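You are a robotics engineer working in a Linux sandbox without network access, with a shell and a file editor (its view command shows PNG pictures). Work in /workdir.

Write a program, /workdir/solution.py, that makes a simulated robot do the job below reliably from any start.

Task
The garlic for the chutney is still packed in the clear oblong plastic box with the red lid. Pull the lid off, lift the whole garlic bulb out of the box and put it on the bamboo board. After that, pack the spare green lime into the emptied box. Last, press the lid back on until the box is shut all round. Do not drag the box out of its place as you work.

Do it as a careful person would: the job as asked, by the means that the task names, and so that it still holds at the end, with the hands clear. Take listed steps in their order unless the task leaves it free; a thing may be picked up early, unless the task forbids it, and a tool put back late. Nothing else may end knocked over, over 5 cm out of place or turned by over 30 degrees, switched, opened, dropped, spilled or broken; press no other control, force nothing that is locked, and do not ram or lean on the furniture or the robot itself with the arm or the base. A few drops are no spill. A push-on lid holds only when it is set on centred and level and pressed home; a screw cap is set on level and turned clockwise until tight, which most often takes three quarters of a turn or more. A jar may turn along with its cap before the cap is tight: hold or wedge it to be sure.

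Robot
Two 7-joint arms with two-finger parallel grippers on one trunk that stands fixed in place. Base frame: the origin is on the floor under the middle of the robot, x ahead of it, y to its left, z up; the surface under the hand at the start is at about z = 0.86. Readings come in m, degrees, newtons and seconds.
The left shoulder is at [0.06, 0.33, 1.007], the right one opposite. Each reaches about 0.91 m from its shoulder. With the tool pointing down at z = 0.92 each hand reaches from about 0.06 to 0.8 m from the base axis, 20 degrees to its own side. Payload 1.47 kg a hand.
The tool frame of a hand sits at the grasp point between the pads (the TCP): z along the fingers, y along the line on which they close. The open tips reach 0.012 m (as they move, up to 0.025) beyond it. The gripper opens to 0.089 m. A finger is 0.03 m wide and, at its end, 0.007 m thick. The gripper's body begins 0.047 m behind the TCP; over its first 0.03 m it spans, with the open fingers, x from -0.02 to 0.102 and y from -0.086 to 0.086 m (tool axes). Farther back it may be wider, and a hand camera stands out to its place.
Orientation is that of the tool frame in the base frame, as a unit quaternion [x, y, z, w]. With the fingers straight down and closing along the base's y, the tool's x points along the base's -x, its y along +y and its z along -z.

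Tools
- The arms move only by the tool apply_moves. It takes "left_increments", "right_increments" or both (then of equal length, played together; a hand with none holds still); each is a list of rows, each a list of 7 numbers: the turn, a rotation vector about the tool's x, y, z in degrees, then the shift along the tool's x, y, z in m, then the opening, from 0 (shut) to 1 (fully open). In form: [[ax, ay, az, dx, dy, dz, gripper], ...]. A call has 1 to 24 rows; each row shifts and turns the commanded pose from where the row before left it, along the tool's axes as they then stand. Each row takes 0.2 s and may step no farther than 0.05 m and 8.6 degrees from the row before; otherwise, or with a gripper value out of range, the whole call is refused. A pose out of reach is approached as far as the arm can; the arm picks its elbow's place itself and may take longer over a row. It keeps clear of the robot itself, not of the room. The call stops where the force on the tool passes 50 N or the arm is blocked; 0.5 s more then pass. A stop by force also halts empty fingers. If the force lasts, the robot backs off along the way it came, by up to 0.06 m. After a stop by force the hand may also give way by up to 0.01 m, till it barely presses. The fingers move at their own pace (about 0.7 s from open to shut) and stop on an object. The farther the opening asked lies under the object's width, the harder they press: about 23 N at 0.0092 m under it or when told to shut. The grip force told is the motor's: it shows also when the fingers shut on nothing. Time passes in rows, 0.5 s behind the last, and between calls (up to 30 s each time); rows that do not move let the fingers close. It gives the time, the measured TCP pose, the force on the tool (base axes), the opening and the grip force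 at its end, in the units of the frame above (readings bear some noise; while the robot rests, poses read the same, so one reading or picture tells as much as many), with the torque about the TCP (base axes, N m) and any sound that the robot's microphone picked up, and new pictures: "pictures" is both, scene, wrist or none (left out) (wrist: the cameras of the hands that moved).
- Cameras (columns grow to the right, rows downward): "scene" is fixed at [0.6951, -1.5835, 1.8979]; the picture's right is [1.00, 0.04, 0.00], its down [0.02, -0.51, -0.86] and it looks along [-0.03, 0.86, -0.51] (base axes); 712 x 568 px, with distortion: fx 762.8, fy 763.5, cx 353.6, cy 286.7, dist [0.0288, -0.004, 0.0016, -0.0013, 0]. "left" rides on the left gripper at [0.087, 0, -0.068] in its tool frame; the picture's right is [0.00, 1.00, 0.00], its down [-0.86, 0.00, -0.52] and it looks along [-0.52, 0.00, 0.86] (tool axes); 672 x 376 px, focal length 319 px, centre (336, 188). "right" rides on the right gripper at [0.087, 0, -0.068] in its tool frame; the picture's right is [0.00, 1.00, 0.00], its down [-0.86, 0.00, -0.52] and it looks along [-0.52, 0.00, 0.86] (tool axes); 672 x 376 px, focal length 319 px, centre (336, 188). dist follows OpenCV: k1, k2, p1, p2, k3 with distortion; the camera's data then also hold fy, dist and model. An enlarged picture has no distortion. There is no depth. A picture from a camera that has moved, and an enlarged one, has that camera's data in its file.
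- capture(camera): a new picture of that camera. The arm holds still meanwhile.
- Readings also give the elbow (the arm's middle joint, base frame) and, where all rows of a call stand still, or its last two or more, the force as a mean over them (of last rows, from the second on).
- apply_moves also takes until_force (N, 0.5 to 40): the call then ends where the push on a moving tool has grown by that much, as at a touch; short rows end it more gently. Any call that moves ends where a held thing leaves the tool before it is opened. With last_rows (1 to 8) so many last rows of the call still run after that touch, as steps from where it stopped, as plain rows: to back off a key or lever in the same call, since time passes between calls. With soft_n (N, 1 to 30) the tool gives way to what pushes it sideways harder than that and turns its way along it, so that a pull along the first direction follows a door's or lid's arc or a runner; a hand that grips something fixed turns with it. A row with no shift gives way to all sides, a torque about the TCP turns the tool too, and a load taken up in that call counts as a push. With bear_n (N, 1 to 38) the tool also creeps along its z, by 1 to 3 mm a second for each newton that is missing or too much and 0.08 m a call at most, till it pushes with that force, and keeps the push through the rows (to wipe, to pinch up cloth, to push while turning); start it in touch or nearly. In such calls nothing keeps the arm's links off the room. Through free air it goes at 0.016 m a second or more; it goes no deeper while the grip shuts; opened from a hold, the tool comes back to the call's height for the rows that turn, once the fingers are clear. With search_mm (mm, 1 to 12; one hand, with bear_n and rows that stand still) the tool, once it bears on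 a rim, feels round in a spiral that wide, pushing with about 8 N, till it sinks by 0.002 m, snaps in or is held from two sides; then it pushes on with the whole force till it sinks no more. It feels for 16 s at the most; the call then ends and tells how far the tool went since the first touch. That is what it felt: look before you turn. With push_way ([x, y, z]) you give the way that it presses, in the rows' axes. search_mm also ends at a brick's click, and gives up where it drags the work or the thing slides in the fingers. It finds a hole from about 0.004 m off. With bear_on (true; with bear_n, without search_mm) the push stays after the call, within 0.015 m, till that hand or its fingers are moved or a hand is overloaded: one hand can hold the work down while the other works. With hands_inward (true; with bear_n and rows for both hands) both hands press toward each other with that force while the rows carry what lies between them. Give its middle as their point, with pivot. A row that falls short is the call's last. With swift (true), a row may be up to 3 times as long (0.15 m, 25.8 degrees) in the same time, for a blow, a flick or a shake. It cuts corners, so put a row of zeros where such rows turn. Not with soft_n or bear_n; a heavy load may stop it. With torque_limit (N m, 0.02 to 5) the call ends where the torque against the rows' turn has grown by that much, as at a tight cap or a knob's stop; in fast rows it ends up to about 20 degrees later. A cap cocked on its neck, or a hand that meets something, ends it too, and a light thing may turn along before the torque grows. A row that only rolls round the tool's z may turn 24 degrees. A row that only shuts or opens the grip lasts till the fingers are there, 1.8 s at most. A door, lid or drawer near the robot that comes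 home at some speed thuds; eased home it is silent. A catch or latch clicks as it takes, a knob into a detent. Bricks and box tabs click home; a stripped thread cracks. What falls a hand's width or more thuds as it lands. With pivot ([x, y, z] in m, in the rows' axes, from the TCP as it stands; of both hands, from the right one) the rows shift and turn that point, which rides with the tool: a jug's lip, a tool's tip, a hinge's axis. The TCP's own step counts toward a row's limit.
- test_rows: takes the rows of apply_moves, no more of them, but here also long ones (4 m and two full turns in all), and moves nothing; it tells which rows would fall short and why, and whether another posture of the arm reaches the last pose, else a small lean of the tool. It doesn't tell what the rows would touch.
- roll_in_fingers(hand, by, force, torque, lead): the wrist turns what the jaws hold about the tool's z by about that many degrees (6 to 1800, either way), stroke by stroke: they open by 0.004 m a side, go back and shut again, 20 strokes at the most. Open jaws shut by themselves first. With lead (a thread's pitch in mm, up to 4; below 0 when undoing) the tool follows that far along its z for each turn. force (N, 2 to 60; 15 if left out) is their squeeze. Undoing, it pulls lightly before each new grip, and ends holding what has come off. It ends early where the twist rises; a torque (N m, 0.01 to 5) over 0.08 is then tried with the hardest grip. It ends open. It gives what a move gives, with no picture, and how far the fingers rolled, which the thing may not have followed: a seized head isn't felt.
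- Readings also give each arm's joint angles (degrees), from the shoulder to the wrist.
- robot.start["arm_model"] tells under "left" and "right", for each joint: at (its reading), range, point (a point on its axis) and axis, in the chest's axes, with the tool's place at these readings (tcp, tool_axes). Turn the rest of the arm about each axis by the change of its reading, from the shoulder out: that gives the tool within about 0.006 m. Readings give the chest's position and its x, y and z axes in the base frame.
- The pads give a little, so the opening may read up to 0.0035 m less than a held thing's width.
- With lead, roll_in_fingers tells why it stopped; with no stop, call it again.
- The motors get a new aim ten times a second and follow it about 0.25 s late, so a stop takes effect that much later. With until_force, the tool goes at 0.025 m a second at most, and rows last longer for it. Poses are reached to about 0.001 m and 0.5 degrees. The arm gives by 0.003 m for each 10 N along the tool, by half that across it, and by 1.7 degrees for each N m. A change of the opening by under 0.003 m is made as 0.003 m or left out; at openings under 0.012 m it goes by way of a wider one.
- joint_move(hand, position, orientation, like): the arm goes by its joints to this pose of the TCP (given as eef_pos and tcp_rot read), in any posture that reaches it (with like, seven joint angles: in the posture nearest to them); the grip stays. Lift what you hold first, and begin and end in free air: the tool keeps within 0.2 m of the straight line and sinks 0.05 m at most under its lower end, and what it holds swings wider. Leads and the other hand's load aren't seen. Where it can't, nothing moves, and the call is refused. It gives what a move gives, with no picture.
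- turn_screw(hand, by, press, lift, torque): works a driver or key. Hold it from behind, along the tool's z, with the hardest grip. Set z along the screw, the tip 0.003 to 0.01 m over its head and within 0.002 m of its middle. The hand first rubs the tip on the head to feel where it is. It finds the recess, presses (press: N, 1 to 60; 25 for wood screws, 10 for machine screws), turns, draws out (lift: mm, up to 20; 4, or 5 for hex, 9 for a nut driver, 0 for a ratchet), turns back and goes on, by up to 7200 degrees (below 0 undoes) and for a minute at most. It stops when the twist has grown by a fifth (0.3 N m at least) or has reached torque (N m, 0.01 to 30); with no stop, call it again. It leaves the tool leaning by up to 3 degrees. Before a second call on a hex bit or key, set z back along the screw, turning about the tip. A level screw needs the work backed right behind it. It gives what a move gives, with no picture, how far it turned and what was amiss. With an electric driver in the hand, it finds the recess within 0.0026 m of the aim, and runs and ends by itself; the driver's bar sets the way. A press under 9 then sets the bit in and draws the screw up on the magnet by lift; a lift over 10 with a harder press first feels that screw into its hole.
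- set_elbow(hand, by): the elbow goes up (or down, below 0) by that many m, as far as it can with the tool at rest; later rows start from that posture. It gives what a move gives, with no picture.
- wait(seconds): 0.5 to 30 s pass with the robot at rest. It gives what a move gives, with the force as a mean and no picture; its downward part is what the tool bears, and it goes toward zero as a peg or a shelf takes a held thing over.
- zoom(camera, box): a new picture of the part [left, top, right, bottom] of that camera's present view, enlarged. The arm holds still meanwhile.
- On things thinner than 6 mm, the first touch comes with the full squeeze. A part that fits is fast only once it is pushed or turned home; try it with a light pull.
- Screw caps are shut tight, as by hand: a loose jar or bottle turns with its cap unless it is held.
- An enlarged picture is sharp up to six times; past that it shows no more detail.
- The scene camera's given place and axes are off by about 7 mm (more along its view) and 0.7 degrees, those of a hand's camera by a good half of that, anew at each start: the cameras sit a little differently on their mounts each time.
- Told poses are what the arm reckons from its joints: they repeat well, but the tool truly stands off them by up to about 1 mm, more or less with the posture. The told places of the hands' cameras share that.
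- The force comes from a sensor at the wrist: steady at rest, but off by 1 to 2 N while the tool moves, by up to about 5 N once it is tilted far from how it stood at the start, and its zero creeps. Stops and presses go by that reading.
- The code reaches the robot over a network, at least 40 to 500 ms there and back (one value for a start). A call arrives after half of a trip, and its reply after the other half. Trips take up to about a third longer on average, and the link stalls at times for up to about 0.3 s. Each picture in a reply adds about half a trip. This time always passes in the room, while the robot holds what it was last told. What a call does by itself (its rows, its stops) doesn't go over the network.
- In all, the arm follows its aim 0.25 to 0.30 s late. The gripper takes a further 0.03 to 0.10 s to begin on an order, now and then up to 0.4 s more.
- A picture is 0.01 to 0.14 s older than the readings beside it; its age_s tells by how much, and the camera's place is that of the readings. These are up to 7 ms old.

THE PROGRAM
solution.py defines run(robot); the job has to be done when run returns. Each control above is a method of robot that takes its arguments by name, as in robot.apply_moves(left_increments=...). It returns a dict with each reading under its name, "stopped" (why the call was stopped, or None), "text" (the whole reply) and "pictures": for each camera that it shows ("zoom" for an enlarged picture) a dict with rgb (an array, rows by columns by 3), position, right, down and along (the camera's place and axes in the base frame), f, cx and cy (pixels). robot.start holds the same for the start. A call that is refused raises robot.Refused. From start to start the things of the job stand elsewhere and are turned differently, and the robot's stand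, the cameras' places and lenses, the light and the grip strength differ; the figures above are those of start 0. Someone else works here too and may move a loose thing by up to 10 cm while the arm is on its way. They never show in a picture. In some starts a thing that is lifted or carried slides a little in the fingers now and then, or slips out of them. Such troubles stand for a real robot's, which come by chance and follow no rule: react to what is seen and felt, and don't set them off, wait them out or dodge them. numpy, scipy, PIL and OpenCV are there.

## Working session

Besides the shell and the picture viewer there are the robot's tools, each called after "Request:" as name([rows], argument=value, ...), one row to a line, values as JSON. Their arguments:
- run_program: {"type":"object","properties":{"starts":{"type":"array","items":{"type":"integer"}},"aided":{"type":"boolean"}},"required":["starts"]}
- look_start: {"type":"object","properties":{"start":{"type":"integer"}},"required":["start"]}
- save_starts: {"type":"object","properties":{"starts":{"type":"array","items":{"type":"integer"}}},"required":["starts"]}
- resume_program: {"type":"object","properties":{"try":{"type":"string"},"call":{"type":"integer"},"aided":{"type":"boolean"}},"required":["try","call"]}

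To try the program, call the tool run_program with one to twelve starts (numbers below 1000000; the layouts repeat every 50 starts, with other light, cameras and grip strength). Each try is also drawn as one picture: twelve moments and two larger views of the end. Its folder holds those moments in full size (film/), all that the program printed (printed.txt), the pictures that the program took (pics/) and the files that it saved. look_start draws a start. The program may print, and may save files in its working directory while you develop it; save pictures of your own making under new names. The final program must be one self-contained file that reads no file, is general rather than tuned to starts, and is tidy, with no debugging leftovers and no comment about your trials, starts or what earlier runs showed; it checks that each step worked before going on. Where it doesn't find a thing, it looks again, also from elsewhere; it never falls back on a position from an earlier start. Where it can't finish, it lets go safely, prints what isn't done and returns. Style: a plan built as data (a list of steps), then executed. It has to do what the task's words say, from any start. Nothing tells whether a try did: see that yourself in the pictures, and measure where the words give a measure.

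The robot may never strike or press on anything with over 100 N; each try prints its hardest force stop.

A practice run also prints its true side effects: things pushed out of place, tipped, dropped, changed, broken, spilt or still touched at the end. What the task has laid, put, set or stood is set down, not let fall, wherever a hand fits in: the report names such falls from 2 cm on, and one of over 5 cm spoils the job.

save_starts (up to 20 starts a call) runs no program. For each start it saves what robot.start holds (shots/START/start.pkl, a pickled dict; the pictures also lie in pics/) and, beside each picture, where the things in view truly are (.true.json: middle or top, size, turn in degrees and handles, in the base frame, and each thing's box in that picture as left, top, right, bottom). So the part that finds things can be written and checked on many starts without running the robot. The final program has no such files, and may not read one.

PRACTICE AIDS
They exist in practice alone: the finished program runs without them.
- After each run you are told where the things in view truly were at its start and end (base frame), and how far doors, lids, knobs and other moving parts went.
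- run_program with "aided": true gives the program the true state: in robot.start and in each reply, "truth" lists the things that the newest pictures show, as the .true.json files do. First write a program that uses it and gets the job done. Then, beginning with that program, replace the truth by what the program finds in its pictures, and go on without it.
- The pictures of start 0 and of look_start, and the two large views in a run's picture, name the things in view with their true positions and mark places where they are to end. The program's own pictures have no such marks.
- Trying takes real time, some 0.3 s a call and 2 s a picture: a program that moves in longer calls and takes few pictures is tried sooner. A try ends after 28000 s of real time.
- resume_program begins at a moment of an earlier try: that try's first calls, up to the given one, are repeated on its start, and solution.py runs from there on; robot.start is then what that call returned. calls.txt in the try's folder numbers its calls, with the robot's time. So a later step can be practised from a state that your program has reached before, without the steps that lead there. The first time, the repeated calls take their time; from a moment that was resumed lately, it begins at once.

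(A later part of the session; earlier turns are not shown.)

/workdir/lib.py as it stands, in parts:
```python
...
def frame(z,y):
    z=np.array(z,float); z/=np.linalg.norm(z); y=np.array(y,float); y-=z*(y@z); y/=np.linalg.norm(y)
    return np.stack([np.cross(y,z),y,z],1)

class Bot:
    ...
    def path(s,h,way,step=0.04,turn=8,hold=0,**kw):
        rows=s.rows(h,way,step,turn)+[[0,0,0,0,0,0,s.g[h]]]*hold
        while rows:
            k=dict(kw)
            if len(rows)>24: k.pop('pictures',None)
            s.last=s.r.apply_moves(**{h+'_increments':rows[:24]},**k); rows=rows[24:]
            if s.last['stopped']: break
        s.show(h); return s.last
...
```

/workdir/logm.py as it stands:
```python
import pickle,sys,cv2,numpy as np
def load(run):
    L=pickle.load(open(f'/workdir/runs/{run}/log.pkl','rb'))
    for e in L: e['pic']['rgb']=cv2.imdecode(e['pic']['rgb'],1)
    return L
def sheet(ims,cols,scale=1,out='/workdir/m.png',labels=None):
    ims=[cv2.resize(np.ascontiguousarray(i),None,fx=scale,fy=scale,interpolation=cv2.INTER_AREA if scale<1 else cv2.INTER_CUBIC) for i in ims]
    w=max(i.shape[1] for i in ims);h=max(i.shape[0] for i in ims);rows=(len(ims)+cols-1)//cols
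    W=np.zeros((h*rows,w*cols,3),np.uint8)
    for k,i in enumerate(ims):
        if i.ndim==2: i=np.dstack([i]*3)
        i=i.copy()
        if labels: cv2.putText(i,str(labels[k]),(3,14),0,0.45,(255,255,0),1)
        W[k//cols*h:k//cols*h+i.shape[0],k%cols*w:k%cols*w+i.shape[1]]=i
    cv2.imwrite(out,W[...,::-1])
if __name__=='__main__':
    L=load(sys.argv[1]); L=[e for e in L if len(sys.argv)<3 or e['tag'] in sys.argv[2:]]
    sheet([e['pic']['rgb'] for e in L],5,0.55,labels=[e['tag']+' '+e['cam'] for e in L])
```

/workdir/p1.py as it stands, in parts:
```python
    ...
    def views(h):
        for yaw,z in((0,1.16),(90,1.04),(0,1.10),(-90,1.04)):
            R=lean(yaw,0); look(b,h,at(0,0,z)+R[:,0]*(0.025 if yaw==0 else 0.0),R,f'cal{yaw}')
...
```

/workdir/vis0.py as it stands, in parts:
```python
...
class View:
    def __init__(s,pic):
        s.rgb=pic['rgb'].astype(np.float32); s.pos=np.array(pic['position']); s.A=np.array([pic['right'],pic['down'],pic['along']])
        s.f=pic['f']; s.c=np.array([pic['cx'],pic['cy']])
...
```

```bash
mkdir -p /workdir/src && cd /workdir && cat > src/a_see.py <<'E'
"""Open the food box, swap the garlic in it for the lime, and shut it again.

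The left hand steadies the box and moves the food; the right hand handles the lid. Each hand
measures with its own camera just before it acts. Lengths are in m, angles in degrees and forces
in N; poses are 4 x 4 matrices in the base frame.
"""
from collections import namedtuple

import cv2
import numpy as np
from scipy import ndimage
from scipy.spatial.transform import Rotation

COUNTER = 0.86                  # height of the counter
BOARD_THICKNESS = 0.018
LID_HALF = (0.0845, 0.0487)     # half the lid's length and width
LID_SHUT = 0.0595               # the lid's middle over the counter, on the box
LID_LYING = 0.018               # and when it lies on the counter
RIM_HALF = (0.0805, 0.0445)     # half the length and width of the box's rim
RIM_HEIGHT = 0.058
FULL_OPENING = 0.089


class Setback(Exception):
    """Something did not go as meant; the step may be tried again."""


# ---------------------------------------------------------------- geometry

def shift(x=0.0, y=0.0, z=0.0):
    pose = np.eye(4)
    pose[:3, 3] = x, y, z
    return pose


def turn(x=0.0, y=0.0, z=0.0):
    pose = np.eye(4)
    pose[:3, :3] = Rotation.from_rotvec([x, y, z], degrees=True).as_matrix()
    return pose


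def lean(heading, tilt):
    """Fingers down, the camera on the side of the heading, the fingers tilted toward it."""
    return turn(z=heading) @ turn(y=-tilt) @ turn(x=180)


def nudge(six):
    """The pose for a shift (three numbers) and a turn (three more)."""
    return shift(*six[:3]) @ turn(*six[3:])


def between(first, second):
    """The second pose as seen from the first."""
    return np.linalg.inv(first) @ second


def carry(pose, points):
    return np.asarray(points) @ pose[:3, :3].T + pose[:3, 3]


def place_of(pose):
    return pose[:3, 3].copy()


def turn_of(pose):
    return Rotation.from_matrix(pose[:3, :3]).as_rotvec(degrees=True)


def heading_of(pose):
    return np.degrees(np.arctan2(pose[1, 0], pose[0, 0]))


def tilt_of(pose):
    return np.degrees(np.arccos(min(1.0, abs(pose[2, 2]))))


def gap(first, second):
    """How far apart two poses are: the distance and the angle."""
    step = between(first, second)
    return np.linalg.norm(place_of(step)), np.linalg.norm(turn_of(step))


def ring(half_length, half_width, radius, height=0.0):
    """The corner points of a level rounded rectangle, counterclockwise."""
    angle = np.linspace(0, np.pi / 2, 6)
    arc = np.stack([half_length - radius * (1 - np.cos(angle)),
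                    half_width - radius * (1 - np.sin(angle)), np.full(6, height)], axis=1)
    return np.concatenate([arc, arc[::-1] * [-1, 1, 1], arc * [-1, -1, 1], arc[::-1] * [1, -1, 1]])


def outside(points, hull_of):
    """How far 2D points lie outside the convex hull of others (below 0: inside)."""
    corners = hull_of[cv2.convexHull(hull_of.astype(np.float32), returnPoints=False)[:, 0]]
    sides = np.roll(corners, -1, axis=0) - corners
    normals = sides[:, ::-1] * [1, -1] / np.linalg.norm(sides, axis=1, keepdims=True)
    return (points @ normals.T - (normals * corners).sum(axis=1)).max(axis=-1)


def best_fit(misses, spread, scales=(20, 10, 5, 2.5, 1.2, 0.7, 0.7)):
    """Robust least squares for numbers that are expected to lie within `spread` of zero."""
    spread = np.asarray(spread, float)
    unit, x = np.eye(len(spread)), np.zeros(len(spread))
    for scale in np.repeat(scales, 2):
        miss = misses(x * spread)
        slope = np.stack([misses((x + 1e-3 * e) * spread) - miss for e in unit], axis=1) / 1e-3
        weighted = slope.T * 0.3 / (1 + (miss / scale) ** 2)
        x -= np.linalg.solve(weighted @ slope + unit, weighted @ miss + x)
    return x * spread


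# ---------------------------------------------------------------- seeing

class View:
    """A picture with its camera's pose; `mount` corrects the pose that was told."""

    def __init__(self, picture, mount=np.eye(4)):
        self.rgb = cv2.GaussianBlur(np.asarray(picture["rgb"], np.float32), (0, 0), 0.8) + 1
        told = np.eye(4)
        told[:3] = np.transpose([picture[key] for key in ("right", "down", "along", "position")])
        self.pose = told @ mount
        self.focal = np.array([picture["f"], picture.get("fy", picture["f"])])
        self.centre = np.array([picture["cx"], picture["cy"]]) - 0.5

    def pixels(self, points, mount=np.eye(4)):
        seen = carry(np.linalg.inv(self.pose @ mount), points)
        return self.centre + self.focal * seen[..., :2] / np.maximum(seen[..., 2:], 0.01)

    def rays(self, pixels):
        flat = (np.asarray(pixels, float) - self.centre) / self.focal
        rays = np.column_stack([flat, np.ones(len(flat))]) @ self.pose[:3, :3].T
        return rays / np.linalg.norm(rays, axis=1, keepdims=True)

    def hits(self, rays, height):
        """Where the rays meet the level plane at this height."""
        eye = place_of(self.pose)
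        return eye + rays * (height - eye[2]) / np.minimum(rays[..., 2:], -0.05)

    def colours(self, points):
        """The picture's colour at each of a 2D array of points; black where out of view."""
        pixels = self.pixels(points).astype(np.float32)
        return cv2.remap(self.rgb, pixels, None, cv2.INTER_LINEAR, borderValue=(1, 1, 1))

    def from_above(self, frame, reach, cell):
        """The xy plane of a frame as a square map: its cells' places and colours."""
        steps = np.arange(-round(reach / cell), round(reach / cell) + 1) * cell
        x, y = np.meshgrid(steps, steps)
        places = carry(frame, np.stack([x, y, 0 * x], axis=-1))
        return places, self.colours(places)

    def grey(self):
        """The colour in which this camera shows the grey counter."""
        sample = self.rgb[::4, ::4].reshape(-1, 3)
        plain = (sample.min(axis=1) > 0.75 * sample.max(axis=1)) & (sample.max(axis=1) > 60)
        return np.median(sample[plain] if plain.any() else sample, axis=0)


def is_red(rgb):
    r, g, b = cv2.split(rgb)
    return (r - 2 * g + b > 0.18 * r + 20) & (g - b < 0.2 * (r - b))


def is_green(view):
    r, g, b = cv2.split(view.rgb / view.grey())
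    return (g > 0.93 * r) & (b < 0.66 * g) & (g > 0.2)


def is_cream(view):
    r, g, b = cv2.split(view.rgb / view.grey())
    return (b < 0.94 * r) & (b > 0.62 * r) & (g > 0.8 * r) & (g < 1.01 * r) & (r > 0.7)


def is_bamboo(rgb):
    r, g, b = cv2.split(rgb)
    return (b < 0.7 * r) & (g - b > 0.38 * (r - b)) & (g - b < 0.8 * (r - b)) & (r > 60)


def disc(radius):
    return cv2.getStructuringElement(cv2.MORPH_ELLIPSE, (2 * radius + 1, 2 * radius + 1))


def patches(mask, trim=1):
    """The outlines of a mask's patches, without specks and threads."""
    mask = cv2.morphologyEx(mask.astype(np.uint8), cv2.MORPH_OPEN, disc(trim))
    outlines = cv2.findContours(mask, cv2.RETR_EXTERNAL, cv2.CHAIN_APPROX_NONE)[0]
    return [outline[:, 0] for outline in outlines if len(outline) > 20]


def in_work_area(place):
    return 0.12 < place[0] < 0.9 and abs(place[1]) < 0.62


Ball = namedtuple("Ball", "name colour radius widths")
GARLIC = Ball("garlic", is_cream, 0.027, (0.040, 0.062))
LIME = Ball("lime", is_green, 0.025, (0.036, 0.066))


def spot_ball(view, ball, floor_at):
    """The middle of the round thing of this colour and size, or None."""
    best, least = None, 0.35
    for outline in patches(ball.colour(view), trim=2):
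        rays = view.rays(outline)
        middle = rays.mean(axis=0)
        across = np.linalg.svd(middle[None])[2][1:]
        shape = (rays @ across.T / (rays @ middle)[:, None] * np.linalg.norm(middle) * 1000)
        hull = cv2.convexHull(shape.astype(np.float32))
        moments, circle = cv2.moments(hull), cv2.minEnclosingCircle(hull)[1]
        area = moments["m00"]
        if area < 0.55 * np.pi * circle ** 2 or area < 1:
            continue
        ray = middle / np.linalg.norm(middle) + [moments["m10"], moments["m01"]] @ across / area / 1000
        place = view.hits(ray, COUNTER + ball.radius)
        place = view.hits(ray, floor_at(place) + ball.radius)
        radius = np.sqrt(area / np.pi) / 1000 * np.linalg.norm(place - place_of(view.pose))
        hollow = 1 - cv2.contourArea(shape.astype(np.float32)) / area
        doubt = abs(np.log(radius / ball.radius)) + hollow
        if doubt < least and in_work_area(place):
            best, least = place, doubt
    return best


def spot_lid(view, height):
    """The rough pose of the largest red thing that may be the lid and its outline, or None."""
    best, largest = None, 0.4 * 4 * LID_HALF[0] * LID_HALF[1]
    for outline in patches(is_red(view.rgb)):
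        flat = view.hits(view.rays(outline), height)[:, :2].astype(np.float32)
        middle, sides, angle = cv2.minAreaRect(flat)
        if cv2.contourArea(flat) > largest and max(sides) < 0.3 and in_work_area(middle):
            angle = (angle + 90 * (sides[1] > sides[0]) + 90) % 180 - 90
            best, largest = (shift(*middle, height) @ turn(z=angle), outline), cv2.contourArea(flat)
    return best


def red_edge(view, outline):
    """Points on a red patch's edge, to a fraction of a pixel, but none beside a dark finger."""
    r, g, b = cv2.split(view.rgb)
    red, window = r - 2 * g + b, disc(3)
    level = red - (cv2.dilate(red, window) + cv2.erode(red, window)) / 2
    near = cv2.polylines(np.zeros(r.shape, np.uint8), [outline], True, 1, thickness=5) > 0
    near &= cv2.erode(r, window) > 0.35 * view.grey()[0]
    near[:3] = near[-3:] = near[:, :3] = near[:, -3:] = False
    points = []
    for axis, step in ((1, [1, 0]), (0, [0, 1])):
        beyond = np.roll(level, -1, axis)
        y, x = np.nonzero((level * beyond < 0) & near)
        points.append(np.column_stack([x, y]) + np.outer(level[y, x] / (level - beyond)[y, x], step))
    points = np.concatenate(points)
    points = points[np.argsort(np.arctan2(*(points - outline.mean(axis=0)).T))]
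    return points[::len(points) // 200 + 1]


LID_BODY = np.concatenate([ring(*LID_HALF, 0.029, -0.0089), ring(*LID_HALF, 0.029, 0.0055),
                           ring(LID_HALF[0] - 0.0033, LID_HALF[1] - 0.0033, 0.026, 0.008)])
LID_TAB = np.array([[x, y, z] for x in (0.083, 0.0858) for y in (-0.025, 0.025)
                    for z in (-0.0175, 0.002)])
LID_PARTS = (LID_BODY, LID_TAB, LID_TAB * [-1, 1, 1])
LidFit = namedtuple("LidFit", "pose mount")


def fit_lid(views, guess, spread, mount_spread=(0,) * 6):
    """Fits the lid's pose, and the camera's mount if asked, to its edge in all of the views."""
    spotted = [spot_lid(view, guess[2, 3]) for view in views]
    if any(spot is None for spot in spotted):
        raise Setback("the lid is not in view")
    edges = [red_edge(view, spot[1]) for view, spot in zip(views, spotted)]
    if min(len(edge) for edge in edges) < 40:
        raise Setback("too little of the lid is in view")

    def misses(x):
        parts = [carry(guess @ nudge(x[:6]), part) for part in LID_PARTS]
        mount = nudge(x[6:])
        return [np.min([outside(edge, view.pixels(part, mount)) for part in parts], axis=0)
                for view, edge in zip(views, edges)]

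    x = best_fit(lambda x: np.concatenate(misses(x)), [*spread, *mount_spread])
    global DBG; DBG = [round(float(np.median(abs(miss))), 2) for miss in misses(x)]
    if max(np.median(abs(miss)) for miss in misses(x)) > 1.3:
        raise Setback("the lid's outline does not fit; it may have moved")
    return LidFit(guess @ nudge(x[:6]), nudge(x[6:]))


def rim_points():
    """Evenly spaced points round the box's rim, and the way outward at each."""
    corners = ring(*RIM_HALF, 0.025, RIM_HEIGHT)
    corners = np.vstack([corners, corners[:1]])
    length = np.r_[0, np.cumsum(np.linalg.norm(np.diff(corners, axis=0), axis=1))]
    along = np.linspace(0, length[-1], 160, endpoint=False)
    points = np.column_stack([np.interp(along, length, column) for column in corners.T])
    outward = np.cross(np.roll(points, -1, axis=0) - np.roll(points, 1, axis=0), [0, 0, 1])
    return points, outward / np.linalg.norm(outward, axis=1, keepdims=True)


def fit_box(view, guess):
    """The open box's pose, from its rim: a pale band against the counter. None if not seen."""
    points, outward = rim_points()

    def paleness(poses, inner, outer):
        """For each pose and rim point, how clearly it is brighter inside the edge than outside."""
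        inside, beyond = (view.colours(np.einsum("nij,kj->nki", poses[:, :3, :3], points + d * outward)
                                       + poses[:, None, :3, 3])[..., 2] for d in (-inner, outer))
        return np.tanh(np.log(inside / beyond) / 0.1) * (np.minimum(inside, beyond) > 0.45 * grey)

    def search(around, reach, cell, angles, score):
        steps = np.arange(-round(reach / cell), round(reach / cell) + 1) * cell
        offsets = np.array([shift(x, y) for x in steps for y in steps])
        best, most = around, -np.inf
        for angle in angles:
            poses = around @ offsets @ turn(z=angle)
            scores = score(poses).mean(axis=1)
            if scores.max() > most:
                best, most = poses[scores.argmax()], scores.max()
        return best, most

    def band(poses):
        return paleness(poses, 0.002, 0.003) + 0.5 * paleness(poses, 0.002, -0.009)

    def edge(poses):
        return paleness(poses, 0.001, 0.001)

    grey = view.grey()[2]
    for reach, angles in ((0.012, range(-6, 7, 3)), (0.12, range(-42, 43, 3))):
        box, _ = search(guess, reach, 0.003, angles, band)
        box, clearness = search(box, 0.003, 0.001, np.arange(-2, 2.1, 1), band)
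        box, sharpness = search(box, 0.0015, 0.00025, np.arange(-1, 1.1, 0.25), edge)
        global DBG; DBG = round(float(clearness), 2), round(float(sharpness), 2)
        if clearness > 0.6:
            return box
    return None
E
cat > v6.py <<'E'
import sys,time; sys.path.insert(0,'src')
import a_see as S; from a_see import *
from logm import load,sheet
np.set_printoptions(precision=2,suppress=True,linewidth=200)
def err(T,t): 
    return f"d={(place_of(T)[:2]-t['centre'][:2])*1000} z={T[2,3]:.4f} rot={turn_of(T)} ty={t.get('yaw')}"
for s in [1,3,8,19,22]:
    L=load(f'008_start{s}'); M={}
    for h in('left','right'):
        E=[e for e in L if e['cam']==h and e['tag'] in('cal90','cal-90','board' if h=='left' else 'start')]
        V=[View(e['pic']) for e in E]; g=spot_lid(V[1],0.92)[0]; t0=time.time()
        try: F=fit_lid(V,g,[.02,.02,.002,0,0,5],[.004]*3+[.4]*3)
        except Setback as ex: print(s,h,ex,S.DBG); M[h]=np.eye(4); continue
        M[h]=F.mount; print(s,h,err(F.pose,E[0]['truth']['lid']),S.DBG,round(time.time()-t0,2))
    for e in L:
        if e['cam']=='scene': continue
        v=View(e['pic'],M[e['cam']]); T=e['truth']; tag=e['tag']+' '+e['cam']
        if e['tag'] in('prepinch','pinched','lidcarry','prepinch2','lidover','lidloose','shut','lidlying'):
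            g=shift(*T['lid']['centre'])@turn(z=T['lid']['yaw'])
            try: F=fit_lid([v],g,[.005,.005,.003,3,3,3]); print('    lid',tag,err(F.pose,T['lid']),T['lid']['centre'][2],T['lid']['tilt'],S.DBG)
            except Setback as ex: print('    lid',tag,ex,S.DBG)
        if e['tag'] in('open','pregarlic','limeover','limedown','garlicup','lidlying') or (s==8 and e['tag']=='lidover'):
            t0=time.time(); B=fit_box(v,shift(*T['food box']['centre'][:2],0.86)@shift(0.004,0.002))
            print('    box',tag,B is not None and err(B,T['food box']),S.DBG,round(time.time()-t0,2))
E
python v6.py
```

```text
1 left d=[ 0.52 -0.11] z=0.9189 rot=[0.   0.   0.56] ty=0.0 [0.15, 0.18, 0.2] 0.22
1 right d=[-0.53 -1.98] z=0.9195 rot=[ 0.    0.   -0.03] ty=0.0 [0.45, 0.18, 0.21] 0.22
    lid prepinch right d=[-5.78 -2.49] z=0.9172 rot=[ 2.11 -0.23 -0.01] ty=0.0 0.919 0 [0.17]
    lid pinched right the lid's outline does not fit; it may have moved [1.4]
    lid lidcarry right d=[-1.43 -2.39] z=0.9403 rot=[ 0.44 -0.61 -0.56] ty=0.0 0.94 2 [0.13]
    box open left d=[ 0.75 -0.25] z=0.8600 rot=[0.   0.   0.25] ty=0.0 (1.31, 0.85) 0.26
    box pregarlic left d=[ 0.78 -0.5 ] z=0.8600 rot=[0.   0.   0.75] ty=0.0 (1.2, 0.87) 0.26
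    box garlicup left d=[0.5  1.25] z=0.8600 rot=[0. 0. 0.] ty=0.0 (0.94, 0.65) 0.26
    box limeover left d=[1.5 1.5] z=0.8600 rot=[0. 0. 0.] ty=0.0 (1.02, 0.66) 0.26
    box limedown left d=[ 1.01 -0.75] z=0.8600 rot=[0.  0.  0.5] ty=0.0 (1.38, 0.92) 0.26
    box open right d=[-0.75 -3.  ] z=0.8600 rot=[0. 0. 0.] ty=0.0 (1.27, 0.88) 0.26
    lid lidlying right d=[-0.88 -2.29] z=0.8791 rot=[-0.25 -0.2   0.09] ty=0.0 0.878 0 [0.18]
    box lidlying right d=[-1.75 -2.5 ] z=0.8600 rot=[0. 0. 0.] ty=0.0 (1.15, 0.78) 0.21
    lid prepinch2 right d=[-1.98 -2.49] z=0.8777 rot=[-0.37 -0.6  -0.11] ty=0.0 0.878 0 [0.33]
    lid lidover right d=[-2.35 -3.37] z=0.9496 rot=[-2.35  0.24  1.19] ty=0.0 0.947 1 [1.1]
    lid lidloose right d=[-1.36 -2.79] z=0.9200 rot=[-0.23 -0.07  0.05] ty=0.0 0.921 0 [0.2]
    lid shut right d=[-1.56 -3.12] z=0.9203 rot=[-0.1  -0.08 -0.4 ] ty=0.0 0.921 0 [0.16]
3 left d=[0.06 0.45] z=0.9192 rot=[0.   0.   0.33] ty=0.0 [0.17, 0.34, 0.17] 0.18
3 right d=[-0.47  2.01] z=0.9201 rot=[ 0.    0.   -0.14] ty=0.0 [0.46, 0.25, 0.39] 0.19
    lid prepinch right d=[-0.97  1.91] z=0.9201 rot=[ 0.06 -0.13 -0.09] ty=0.0 0.919 0 [0.11]
    lid pinched right d=[-1.41  1.64] z=0.9214 rot=[-0.75 -0.24 -0.2 ] ty=0.0 0.919 0 [0.11]
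    lid lidcarry right d=[-1.46  1.74] z=0.9415 rot=[-0.37 -0.17 -0.7 ] ty=0.0 0.939 1 [0.19]
    box open left d=[0.  0.5] z=0.8600 rot=[0.   0.   0.25] ty=0.0 (1.3, 0.84) 0.15
    box pregarlic left d=[0.01 1.25] z=0.8600 rot=[0.  0.  0.5] ty=0.0 (1.24, 0.85) 0.17
    box garlicup left d=[-0.23  2.01] z=0.8600 rot=[0.   0.   0.75] ty=0.0 (1.03, 0.7) 0.2
    box limeover left d=[0.   1.75] z=0.8600 rot=[0.   0.   0.25] ty=0.0 (1.06, 0.71) 0.23
    box limedown left d=[0.52 0.01] z=0.8600 rot=[0.   0.   0.25] ty=0.0 (1.36, 0.95) 0.23
    box open right d=[-0.5   1.99] z=0.8600 rot=[ 0.    0.   -0.25] ty=0.0 (1.32, 0.85) 0.21
    lid lidlying right d=[-0.06  1.67] z=0.8790 rot=[ 0.04 -0.12 -1.13] ty=-1.0 0.878 0 [0.18]
    box lidlying right d=[0.25 1.75] z=0.8600 rot=[ 0.    0.   -0.25] ty=0.0 (1.17, 0.74) 0.15
    lid prepinch2 right d=[-0.82  1.74] z=0.8797 rot=[-0.11 -0.48 -1.54] ty=-1.0 0.878 0 [0.16]
    lid lidover right d=[-0.53  2.41] z=0.9464 rot=[-0.21 -0.28 -0.6 ] ty=0.0 0.945 0 [0.36]
    lid lidloose right d=[-0.06  1.73] z=0.9204 rot=[ 0.19  0.1  -0.09] ty=0.0 0.921 0 [0.16]
    lid shut right d=[0.02 2.72] z=0.9207 rot=[0.09 0.04 0.99] ty=1.0 0.919 0 [0.18]
8 left d=[ 0.23 -0.04] z=0.9196 rot=[ 0.    0.   -0.19] ty=0.0 [0.09, 0.25, 0.17] 0.24
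8 right d=[ 0.88 -2.88] z=0.9192 rot=[ 0.    0.   -0.12] ty=0.0 [0.24, 0.15, 0.12] 0.25
    lid prepinch right d=[ 0.44 -3.27] z=0.9189 rot=[-0.07 -0.1  -0.13] ty=0.0 0.919 0 [0.12]
    lid pinched right d=[ 0.36 -2.75] z=0.9196 rot=[-0.11 -0.29 -0.33] ty=0.0 0.919 0 [0.19]
    lid lidcarry right d=[ 0.67 -2.92] z=0.9402 rot=[-0.42 -0.4  -0.48] ty=0.0 0.939 1 [0.14]
    box open left d=[ 0.5  -0.26] z=0.8600 rot=[ 0.    0.   -0.25] ty=0.0 (1.33, 0.87) 0.27
    box pregarlic left d=[0.75 0.25] z=0.8600 rot=[ 0.    0.   -0.25] ty=0.0 (1.23, 0.87) 0.23
    box garlicup left d=[0.25 0.5 ] z=0.8600 rot=[0. 0. 0.] ty=0.0 (1.07, 0.7) 0.15
    box limeover left d=[0.25 1.25] z=0.8600 rot=[0. 0. 0.] ty=0.0 (1.03, 0.69) 0.26
    box limedown left d=[0.76 0.25] z=0.8600 rot=[0. 0. 0.] ty=0.0 (1.36, 0.96) 0.21
    box open right d=[ 1.76 -2.5 ] z=0.8600 rot=[ 0.    0.   -0.25] ty=0.0 (1.35, 0.9) 0.27
    lid lidlying right d=[ 1.02 -2.92] z=0.8785 rot=[ 0.04 -0.05 -0.4 ] ty=0.0 0.878 0 [0.15]
    box lidlying right d=[ 1.5  -3.25] z=0.8600 rot=[ 0.    0.   -0.25] ty=0.0 (1.09, 0.8) 0.29
    lid prepinch2 right d=[ 0.58 -3.23] z=0.8786 rot=[-0.27 -0.31 -0.5 ] ty=0.0 0.878 0 [0.14]
    lid lidover right d=[-2.95 -4.54] z=0.8759 rot=[-1.75 -0.01 -0.89] ty=-1.0 0.878 0 [0.38]
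    box lidover right d=[ 0.5  -2.75] z=0.8600 rot=[ 0.    0.   -0.25] ty=0.0 (0.88, 0.67) 0.3
    lid lidloose right d=[ 1.09 -2.45] z=0.8784 rot=[-0.3  -0.21 -1.04] ty=-1.0 0.878 0 [0.11]
    lid shut right d=[ 0.87 -2.21] z=0.8782 rot=[-0.32 -0.26 -0.99] ty=-1.0 0.878 0 [0.12]
19 left d=[ 0.69 -0.73] z=0.9199 rot=[ 0.    0.   -0.24] ty=0.0 [0.09, 0.16, 0.17] 0.28
19 right d=[-2.72 -1.1 ] z=0.9200 rot=[ 0.  0. -0.] ty=0.0 [0.26, 0.11, 0.23] 0.25
    lid prepinch right d=[-3.25 -0.58] z=0.9202 rot=[-0.11 -0.08 -0.35] ty=0.0 0.919 0 [0.14]
    lid pinched right d=[-2.91 -0.16] z=0.9208 rot=[-1.04 -0.12 -0.4 ] ty=0.0 0.919 0 [0.11]
    lid lidcarry right d=[-2.83 -0.95] z=0.9406 rot=[-0.48 -0.41 -0.26] ty=0.0 0.939 0 [0.17]
    box open left d=[ 0.75 -1.25] z=0.8600 rot=[ 0.    0.   -0.75] ty=0.0 (1.35, 0.89) 0.17
    box pregarlic left d=[ 0.05 -0.41] z=0.8600 rot=[ 0.   0.  -1.5] ty=0.0 (1.22, 0.83) 0.16
    box garlicup left d=[0.26 0.5 ] z=0.8600 rot=[ 0.   0.  -0.5] ty=0.0 (1.02, 0.66) 0.24
    box limeover left d=[0.24 0.5 ] z=0.8600 rot=[ 0.   0.  -0.5] ty=0.0 (1.04, 0.69) 0.28
    box limedown left d=[ 0.5  -1.25] z=0.8600 rot=[ 0.    0.   -0.75] ty=0.0 (1.36, 0.94) 0.26
    box open right d=[-2.5  -1.24] z=0.8600 rot=[ 0.   0.  -0.5] ty=0.0 (1.33, 0.88) 0.26
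    lid lidlying right d=[-2.15 -1.58] z=0.8792 rot=[-0.21  0.05 -0.54] ty=0.0 0.878 0 [0.18]
    box lidlying right d=[-2.5 -1.5] z=0.8600 rot=[ 0.    0.   -0.75] ty=0.0 (1.18, 0.79) 0.27
    lid prepinch2 right d=[-3.1  -1.06] z=0.8790 rot=[-0.17 -0.48 -0.6 ] ty=0.0 0.878 0 [0.36]
    lid lidover right d=[-4.64  0.13] z=0.9476 rot=[-1.17 -1.08 -0.33] ty=0.0 0.946 1 [0.84]
    lid lidloose right d=[-2.14 -0.44] z=0.9212 rot=[-0.25 -0.03 -0.45] ty=0.0 0.921 0 [0.18]
    lid shut right d=[-2.31 -0.41] z=0.9199 rot=[-0.18  0.26 -0.32] ty=0.0 0.919 0 [0.22]
22 left d=[-0.73 -0.27] z=0.9195 rot=[0.   0.   0.04] ty=0.0 [0.12, 0.17, 0.13] 0.3
22 right d=[0.64 1.9 ] z=0.9192 rot=[ 0.    0.   -0.04] ty=0.0 [0.41, 0.14, 0.25] 0.28
    lid prepinch right d=[0.48 2.13] z=0.9191 rot=[-0.03 -0.05 -0.07] ty=0.0 0.919 0 [0.11]
    lid pinched right d=[1.2  2.32] z=0.9203 rot=[-1.09 -0.04 -0.08] ty=0.0 0.919 0 [0.09]
    lid lidcarry right d=[0.82 2.12] z=0.9408 rot=[-1.01  0.04 -0.6 ] ty=0.0 0.94 0 [0.19]
    box open left d=[-0.25 -0.5 ] z=0.8600 rot=[0. 0. 0.] ty=0.0 (1.32, 0.84) 0.26
    box pregarlic left d=[-0.23 -0.  ] z=0.8600 rot=[0. 0. 0.] ty=0.0 (1.24, 0.86) 0.26
    box garlicup left d=[0. 1.] z=0.8600 rot=[0. 0. 0.] ty=0.0 (1.0, 0.64) 0.26
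    box limeover left d=[-0.5  -0.25] z=0.8600 rot=[0. 0. 0.] ty=0.0 (1.06, 0.66) 0.27
    box limedown left d=[-0.48 -0.26] z=0.8600 rot=[0.   0.   0.25] ty=0.0 (1.35, 0.95) 0.26
    box open right d=[1.25 1.75] z=0.8600 rot=[0. 0. 0.] ty=0.0 (1.32, 0.85) 0.26
    lid lidlying right d=[0.83 2.15] z=0.8785 rot=[ 0.    0.11 -0.08] ty=0.0 0.878 0 [0.19]
    box lidlying right d=[1.5 1. ] z=0.8600 rot=[ 0.    0.   -0.25] ty=0.0 (1.1, 0.73) 0.26
    lid prepinch2 right d=[-0.8   2.41] z=0.8784 rot=[ 0.08 -0.52 -0.29] ty=0.0 0.878 0 [0.34]
    lid lidover right d=[-0.19  2.19] z=0.9481 rot=[-2.94 -0.38 -0.26] ty=0.0 0.945 1 [0.5]
    lid lidloose right d=[0.07 2.5 ] z=0.9241 rot=[-1.05 -3.44  1.03] ty=1.0 0.925 4 [0.15]
    lid shut right d=[0.84 2.19] z=0.9235 rot=[-2.37 -2.66  0.78] ty=1.0 0.924 4 [0.17]
```

```bash
cd /workdir && cat > v7.py <<'E'
import sys,time; sys.path.insert(0,'src')
import a_see as S; from a_see import *
from logm import load,sheet
def overlay(v,pose,edge=None,k=2):
    im=cv2.resize(np.clip(v.rgb,0,255).astype(np.uint8),None,fx=k,fy=k,interpolation=cv2.INTER_CUBIC)
    for P in S.LID_PARTS:
        q=v.pixels(carry(pose,P)); hh=cv2.convexHull(q.astype(np.float32))
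        cv2.polylines(im,[(((hh+.5)*k-.5)*16).astype(np.int32)],True,(0,255,255),1,cv2.LINE_AA,4)
    if edge is None: edge=red_edge(v,spot_lid(v,pose[2,3])[1])
    for q in edge: cv2.circle(im,tuple(((q+.5)*k-.5).round().astype(int)),2,(255,255,0),-1)
    return im
if __name__=='__main__':
  ims=[];lab=[]
  for s in [1,19]:
    L=load(f'008_start{s}'); h='right'
    E=[e for e in L if e['cam']==h and e['tag'] in('cal90','cal-90','start')]
    V=[View(e['pic']) for e in E]; g=spot_lid(V[1],0.92)[0]
    M=fit_lid(V,g,[.02,.02,.002,0,0,5],[.004]*3+[.4]*3).mount
    for e in L:
        if e['tag'] in('prepinch','prepinch2','lidover'):
            v=View(e['pic'],M); T=e['truth']; g=shift(*T['lid']['centre'])@turn(z=T['lid']['yaw'])
            F=fit_lid([v],g,[.005,.005,.003,3,3,3]); ims.append(overlay(v,F.pose)[:,:800]); lab.append(f'{s} {e["tag"]}')
  sheet(ims,3,0.8,labels=lab)
E
python v7.py
```

```text
(no output)
```

View /workdir/m.png

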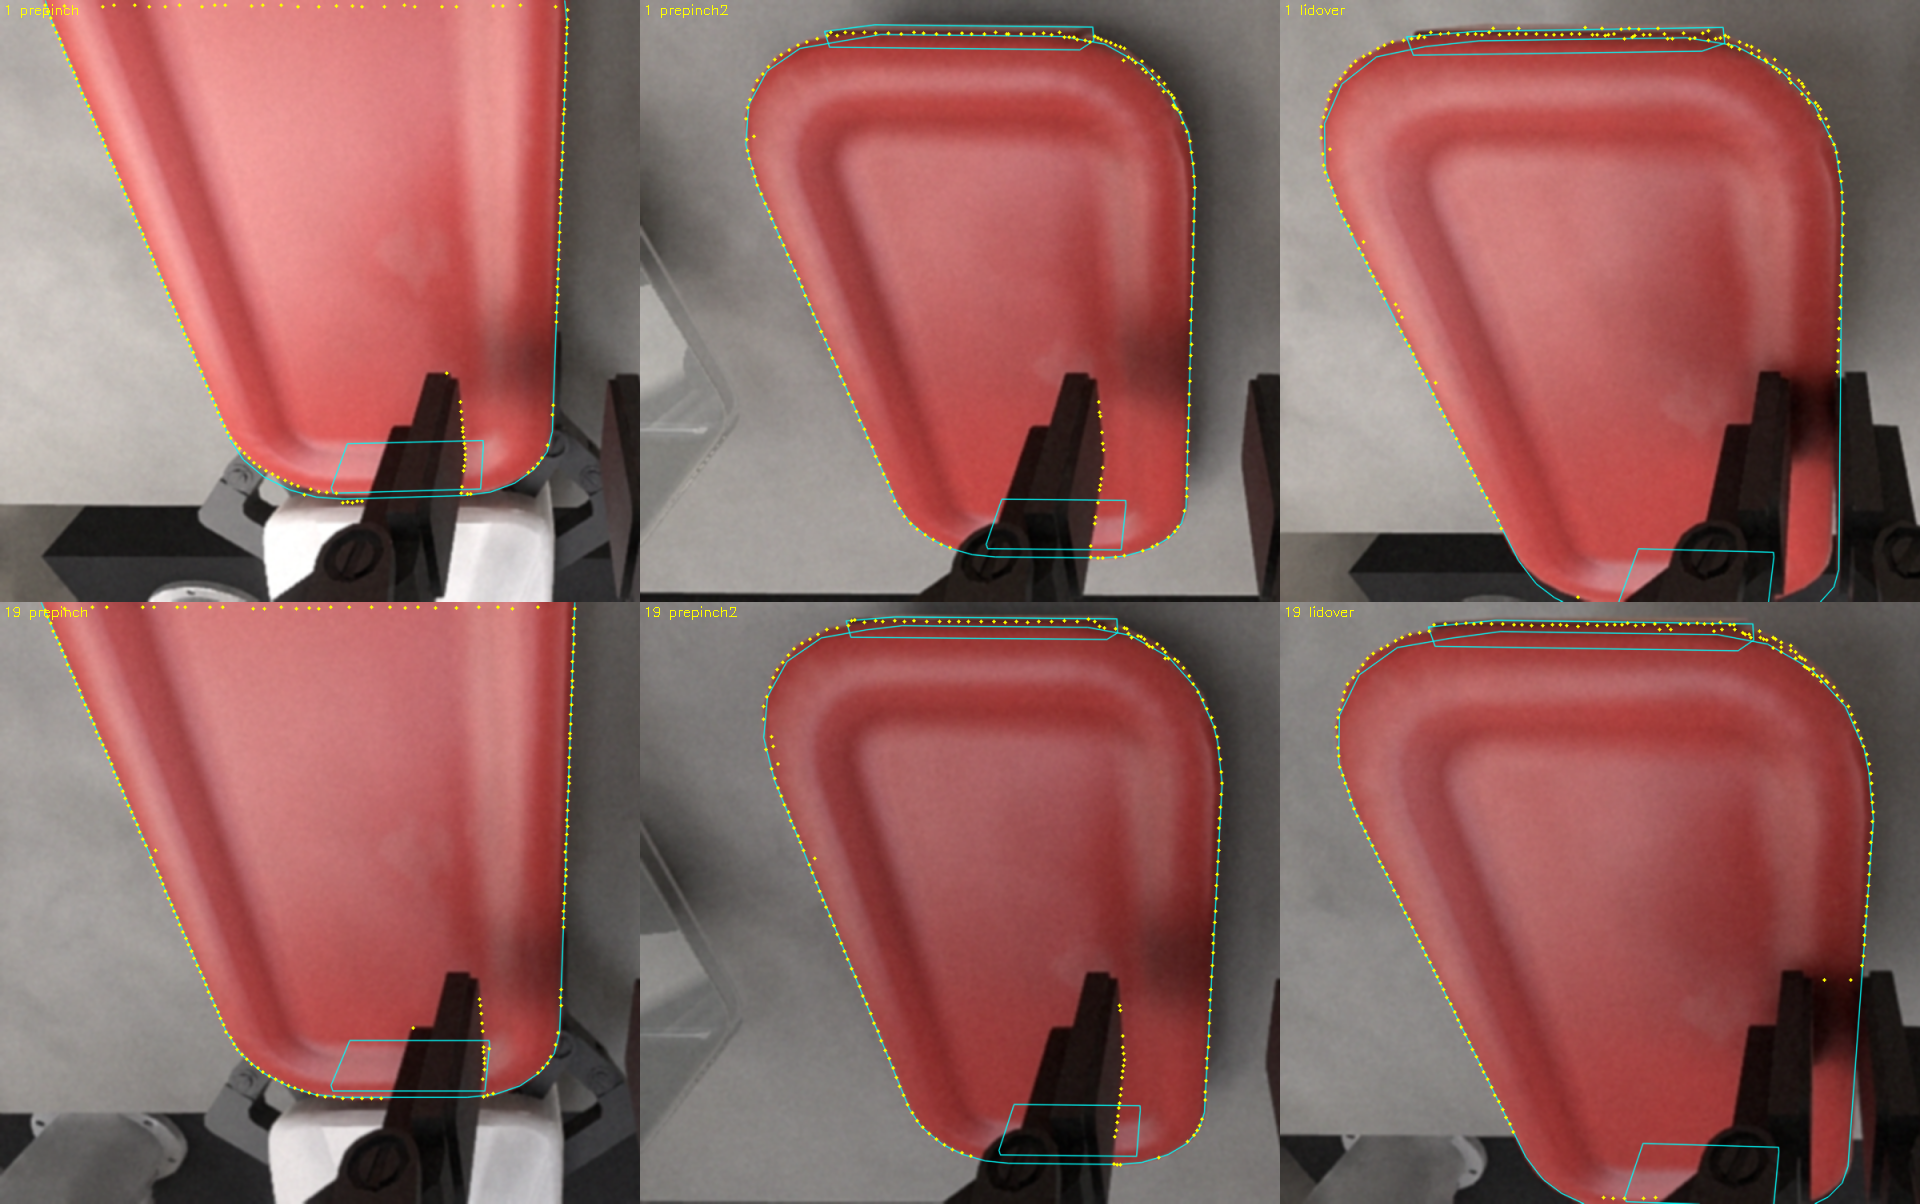

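```bash
cd /workdir && python - <<'E'
s=open('src/a_see.py').read()
a=s.index('def red_edge'); b=s.index('def rim_points')
new='''def lid_edge(view, height):
    """Points on the lid's edge in a picture, to a fraction of a pixel."""
    spotted = spot_lid(view, height)
    if spotted is None:
        raise Setback("the lid is not in view")
    r, g, b = cv2.split(view.rgb)
    red, window = r - 2 * g + b, disc(3)
    most, least = cv2.dilate(red, window), cv2.erode(red, window)
    level = red - (most + least) / 2
    usable = cv2.polylines(np.zeros(r.shape, np.uint8), [spotted.outline], True, 1, 5) > 0
    usable &= (least < 0.35 * most) & (cv2.erode(r, window) > 0.4 * view.grey()[0])
    usable[:3] = usable[-3:] = usable[:, :3] = usable[:, -3:] = False
    points = []
    for axis, step in ((1, [1, 0]), (0, [0, 1])):
        beyond = np.roll(level, -1, axis)
        y, x = np.nonzero((level * beyond < 0) & usable)
        share = level[y, x] / (level - beyond)[y, x]
        points.append(np.column_stack([x, y]) + np.outer(share, step))
    points = np.concatenate(points)
    if len(points) < 100:
        raise Setback("too little of the lid is in view")
    points = points[np.argsort(np.arctan2(*(points - spotted.outline.mean(axis=0)).T))]
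    return points[::len(points) // 250 + 1]


LID_BODY = np.concatenate([ring(*LID_HALF, 0.029, -0.0089), ring(*LID_HALF, 0.029, 0.0055),
                           ring(LID_HALF[0] - 0.0033, LID_HALF[1] - 0.0033, 0.026, 0.008)])
LID_TAB = np.array([[0.085, y, z] for y in (-0.026, 0.026) for z in (-0.018, 0.008)])
LidFit = namedtuple("LidFit", "pose mount")


def fit_lid(views, guess, spread, mount_spread=(0,) * 6):
    """Fits the lid's pose, and the camera's mount if asked, to its edge in all of the views."""
    def misses(x):
        body, mount = carry(guess @ nudge(x[:6]), LID_BODY), nudge(x[6:])
        return [outside(edge, view.pixels(body, mount)) for view, edge in zip(views, edges)]

    def off_the_tabs(view, edge, x):
        pose, mount = guess @ nudge(x[:6]), nudge(x[6:])
        tabs = [view.pixels(carry(pose, LID_TAB * [side, 1, 1]), mount) for side in (1, -1)]
        return edge[np.min([outside(edge, tab) for tab in tabs], axis=0) > 3]

    edges = [lid_edge(view, guess[2, 3]) for view in views]
    x = best_fit(lambda x: np.concatenate(misses(x)), [*spread, *mount_spread])
    edges = [off_the_tabs(view, edge, x) for view, edge in zip(views, edges)]
    x = best_fit(lambda x: np.concatenate(misses(x)), [*spread, *mount_spread])
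    global DBG, EDG; DBG = [round(float(np.median(abs(miss))), 2) for miss in misses(x)]; EDG=edges
    if not all(len(miss) > 30 and np.median(abs(miss)) < 1.2 for miss in misses(x)):
        raise Setback("the lid's outline does not fit; it may have moved")
    return LidFit(guess @ nudge(x[:6]), nudge(x[6:]))


'''
s=s[:a]+new+s[b:]
s=s.replace('np.linspace(0, np.pi / 2, 6)','np.linspace(0, np.pi / 2, 10)').replace('np.full(6, height)','np.full(10, height)')
s=s.replace('''def spot_lid(view, height):
    """The rough pose of the largest red thing that may be the lid and its outline, or None."""''','''Spotted = namedtuple("Spotted", "pose outline area")


def spot_lid(view, height):
    """The largest red thing that may be the lid, with its rough pose at this height, or None."""''')
s=s.replace('''    best, largest = None, 0.4 * 4 * LID_HALF[0] * LID_HALF[1]
''','''    found = []
''').replace('''        if cv2.contourArea(flat) > largest and max(sides) < 0.3 and in_work_area(middle):
''','''        area = cv2.contourArea(flat)
        if area > 1.6 * LID_HALF[0] * LID_HALF[1] and max(sides) < 0.3 and in_work_area(middle):
''').replace('''            best, largest = (shift(*middle, height) @ turn(z=angle), outline), cv2.contourArea(flat)
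    return best
''','''            found.append(Spotted(shift(*middle, height) @ turn(z=angle), outline, area))
    return max(found, key=lambda spotted: spotted.area, default=None)
''')
open('src/a_see.py','w').write(s)
E
cat > v8.py <<'E'
import sys,time; sys.path.insert(0,'src')
import a_see as S; from a_see import *
from logm import load,sheet
np.set_printoptions(precision=4,suppress=True,linewidth=200)
G=[]  # groups: mount shared, lists of (views, pose)
for s in [1,3,8,12,19,22]:
    L=load(f'008_start{s}')
    for h in('left','right'):
        items=[]
        for tags,z in((('cal0','cal90','cal-90','board','prepinch'),.9195),(('lidlying','prepinch2'),.878)):
            E=[e for e in L if e['cam']==h and e['tag'] in tags]
            if not E: continue
            t=E[-1]['truth']['lid']; g=shift(*t['centre'][:2],z)@turn(z=t['yaw']); VV=[]
            for e in E:
                v=View(e['pic'])
                try: fit_lid([v],g,[.01,.01,.01,1,1,2]); VV.append((v,S.EDG[0]))
                except Setback as ex: print(s,h,e['tag'],ex)
            items.append((VV,g))
        G.append(items)
SH=np.array([.0845,.0487,.029,-.0089,.0055,.0033,.008])
def body(sh):
    a,b,r,zb,zs,i,zt=sh; return np.concatenate([ring(a,b,r,zb),ring(a,b,r,zs),ring(a-i,b-i,r-i,zt)])
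SP=np.array([.004]*3+[.4]*3+[.005,.005,.0005,2]*2)
def gres(items,x,sh):
    B=body(sh); m=nudge(x[:6]); o=[]
    for k,(VV,g) in enumerate(items):
        y=x[6+4*k:10+4*k]; P=carry(g@shift(*y[:3])@turn(z=y[3]),B)
        o+=[outside(e,v.pixels(P,m)) for v,e in VV]
    return np.concatenate(o)
X=[best_fit(lambda x:gres(it,x,SH),SP) for it in G]
for itn in range(8):
    A=np.eye(7)/0.002**2; b=np.zeros(7)
    for it,x in zip(G,X):
        r=gres(it,x,SH); w=.3/(1+(r/.6)**2)
        Js=np.stack([(gres(it,x,SH+1e-6*e)-r)/1e-6 for e in np.eye(7)],1)
        Jx=np.stack([(gres(it,x+1e-3*e*SP,SH)-r)/1e-3 for e in np.eye(14)],1)
        H=Jx.T@(Jx*w[:,None])+np.eye(14); C=Js.T@(Jx*w[:,None])
        A+=Js.T@(Js*w[:,None])-C@np.linalg.solve(H,C.T); b+=Js.T@(w*r)-C@np.linalg.solve(H,Jx.T@(w*r)+x/SP)
    SH=SH-np.linalg.solve(A,b)
    X=[best_fit(lambda x:gres(it,x,SH),SP,(5,2,1,.6,.6)) for it in G]
    print(SH,np.mean([np.median(abs(gres(it,x,SH))) for it,x in zip(G,X)]))
E
python v8.py
```

```text
[ 0.0846  0.0487  0.0296 -0.0091  0.0054  0.0029  0.0075] 0.20949762877604647
[ 0.0847  0.0487  0.0298 -0.0092  0.0053  0.0026  0.0072] 0.20872817545939407
[ 0.0847  0.0487  0.0298 -0.0092  0.0053  0.0026  0.0071] 0.2082679292374857
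[ 0.0847  0.0487  0.0299 -0.0092  0.0053  0.0026  0.0071] 0.20862553010046683
[ 0.0847  0.0487  0.0299 -0.0092  0.0053  0.0026  0.0071] 0.20868226522722075
[ 0.0847  0.0487  0.0299 -0.0092  0.0053  0.0026  0.0071] 0.20854001725150448
[ 0.0847  0.0487  0.0299 -0.0092  0.0053  0.0027  0.0071] 0.20849853214668043
[ 0.0847  0.0487  0.0299 -0.0092  0.0053  0.0027  0.0071] 0.20845743339418651
```

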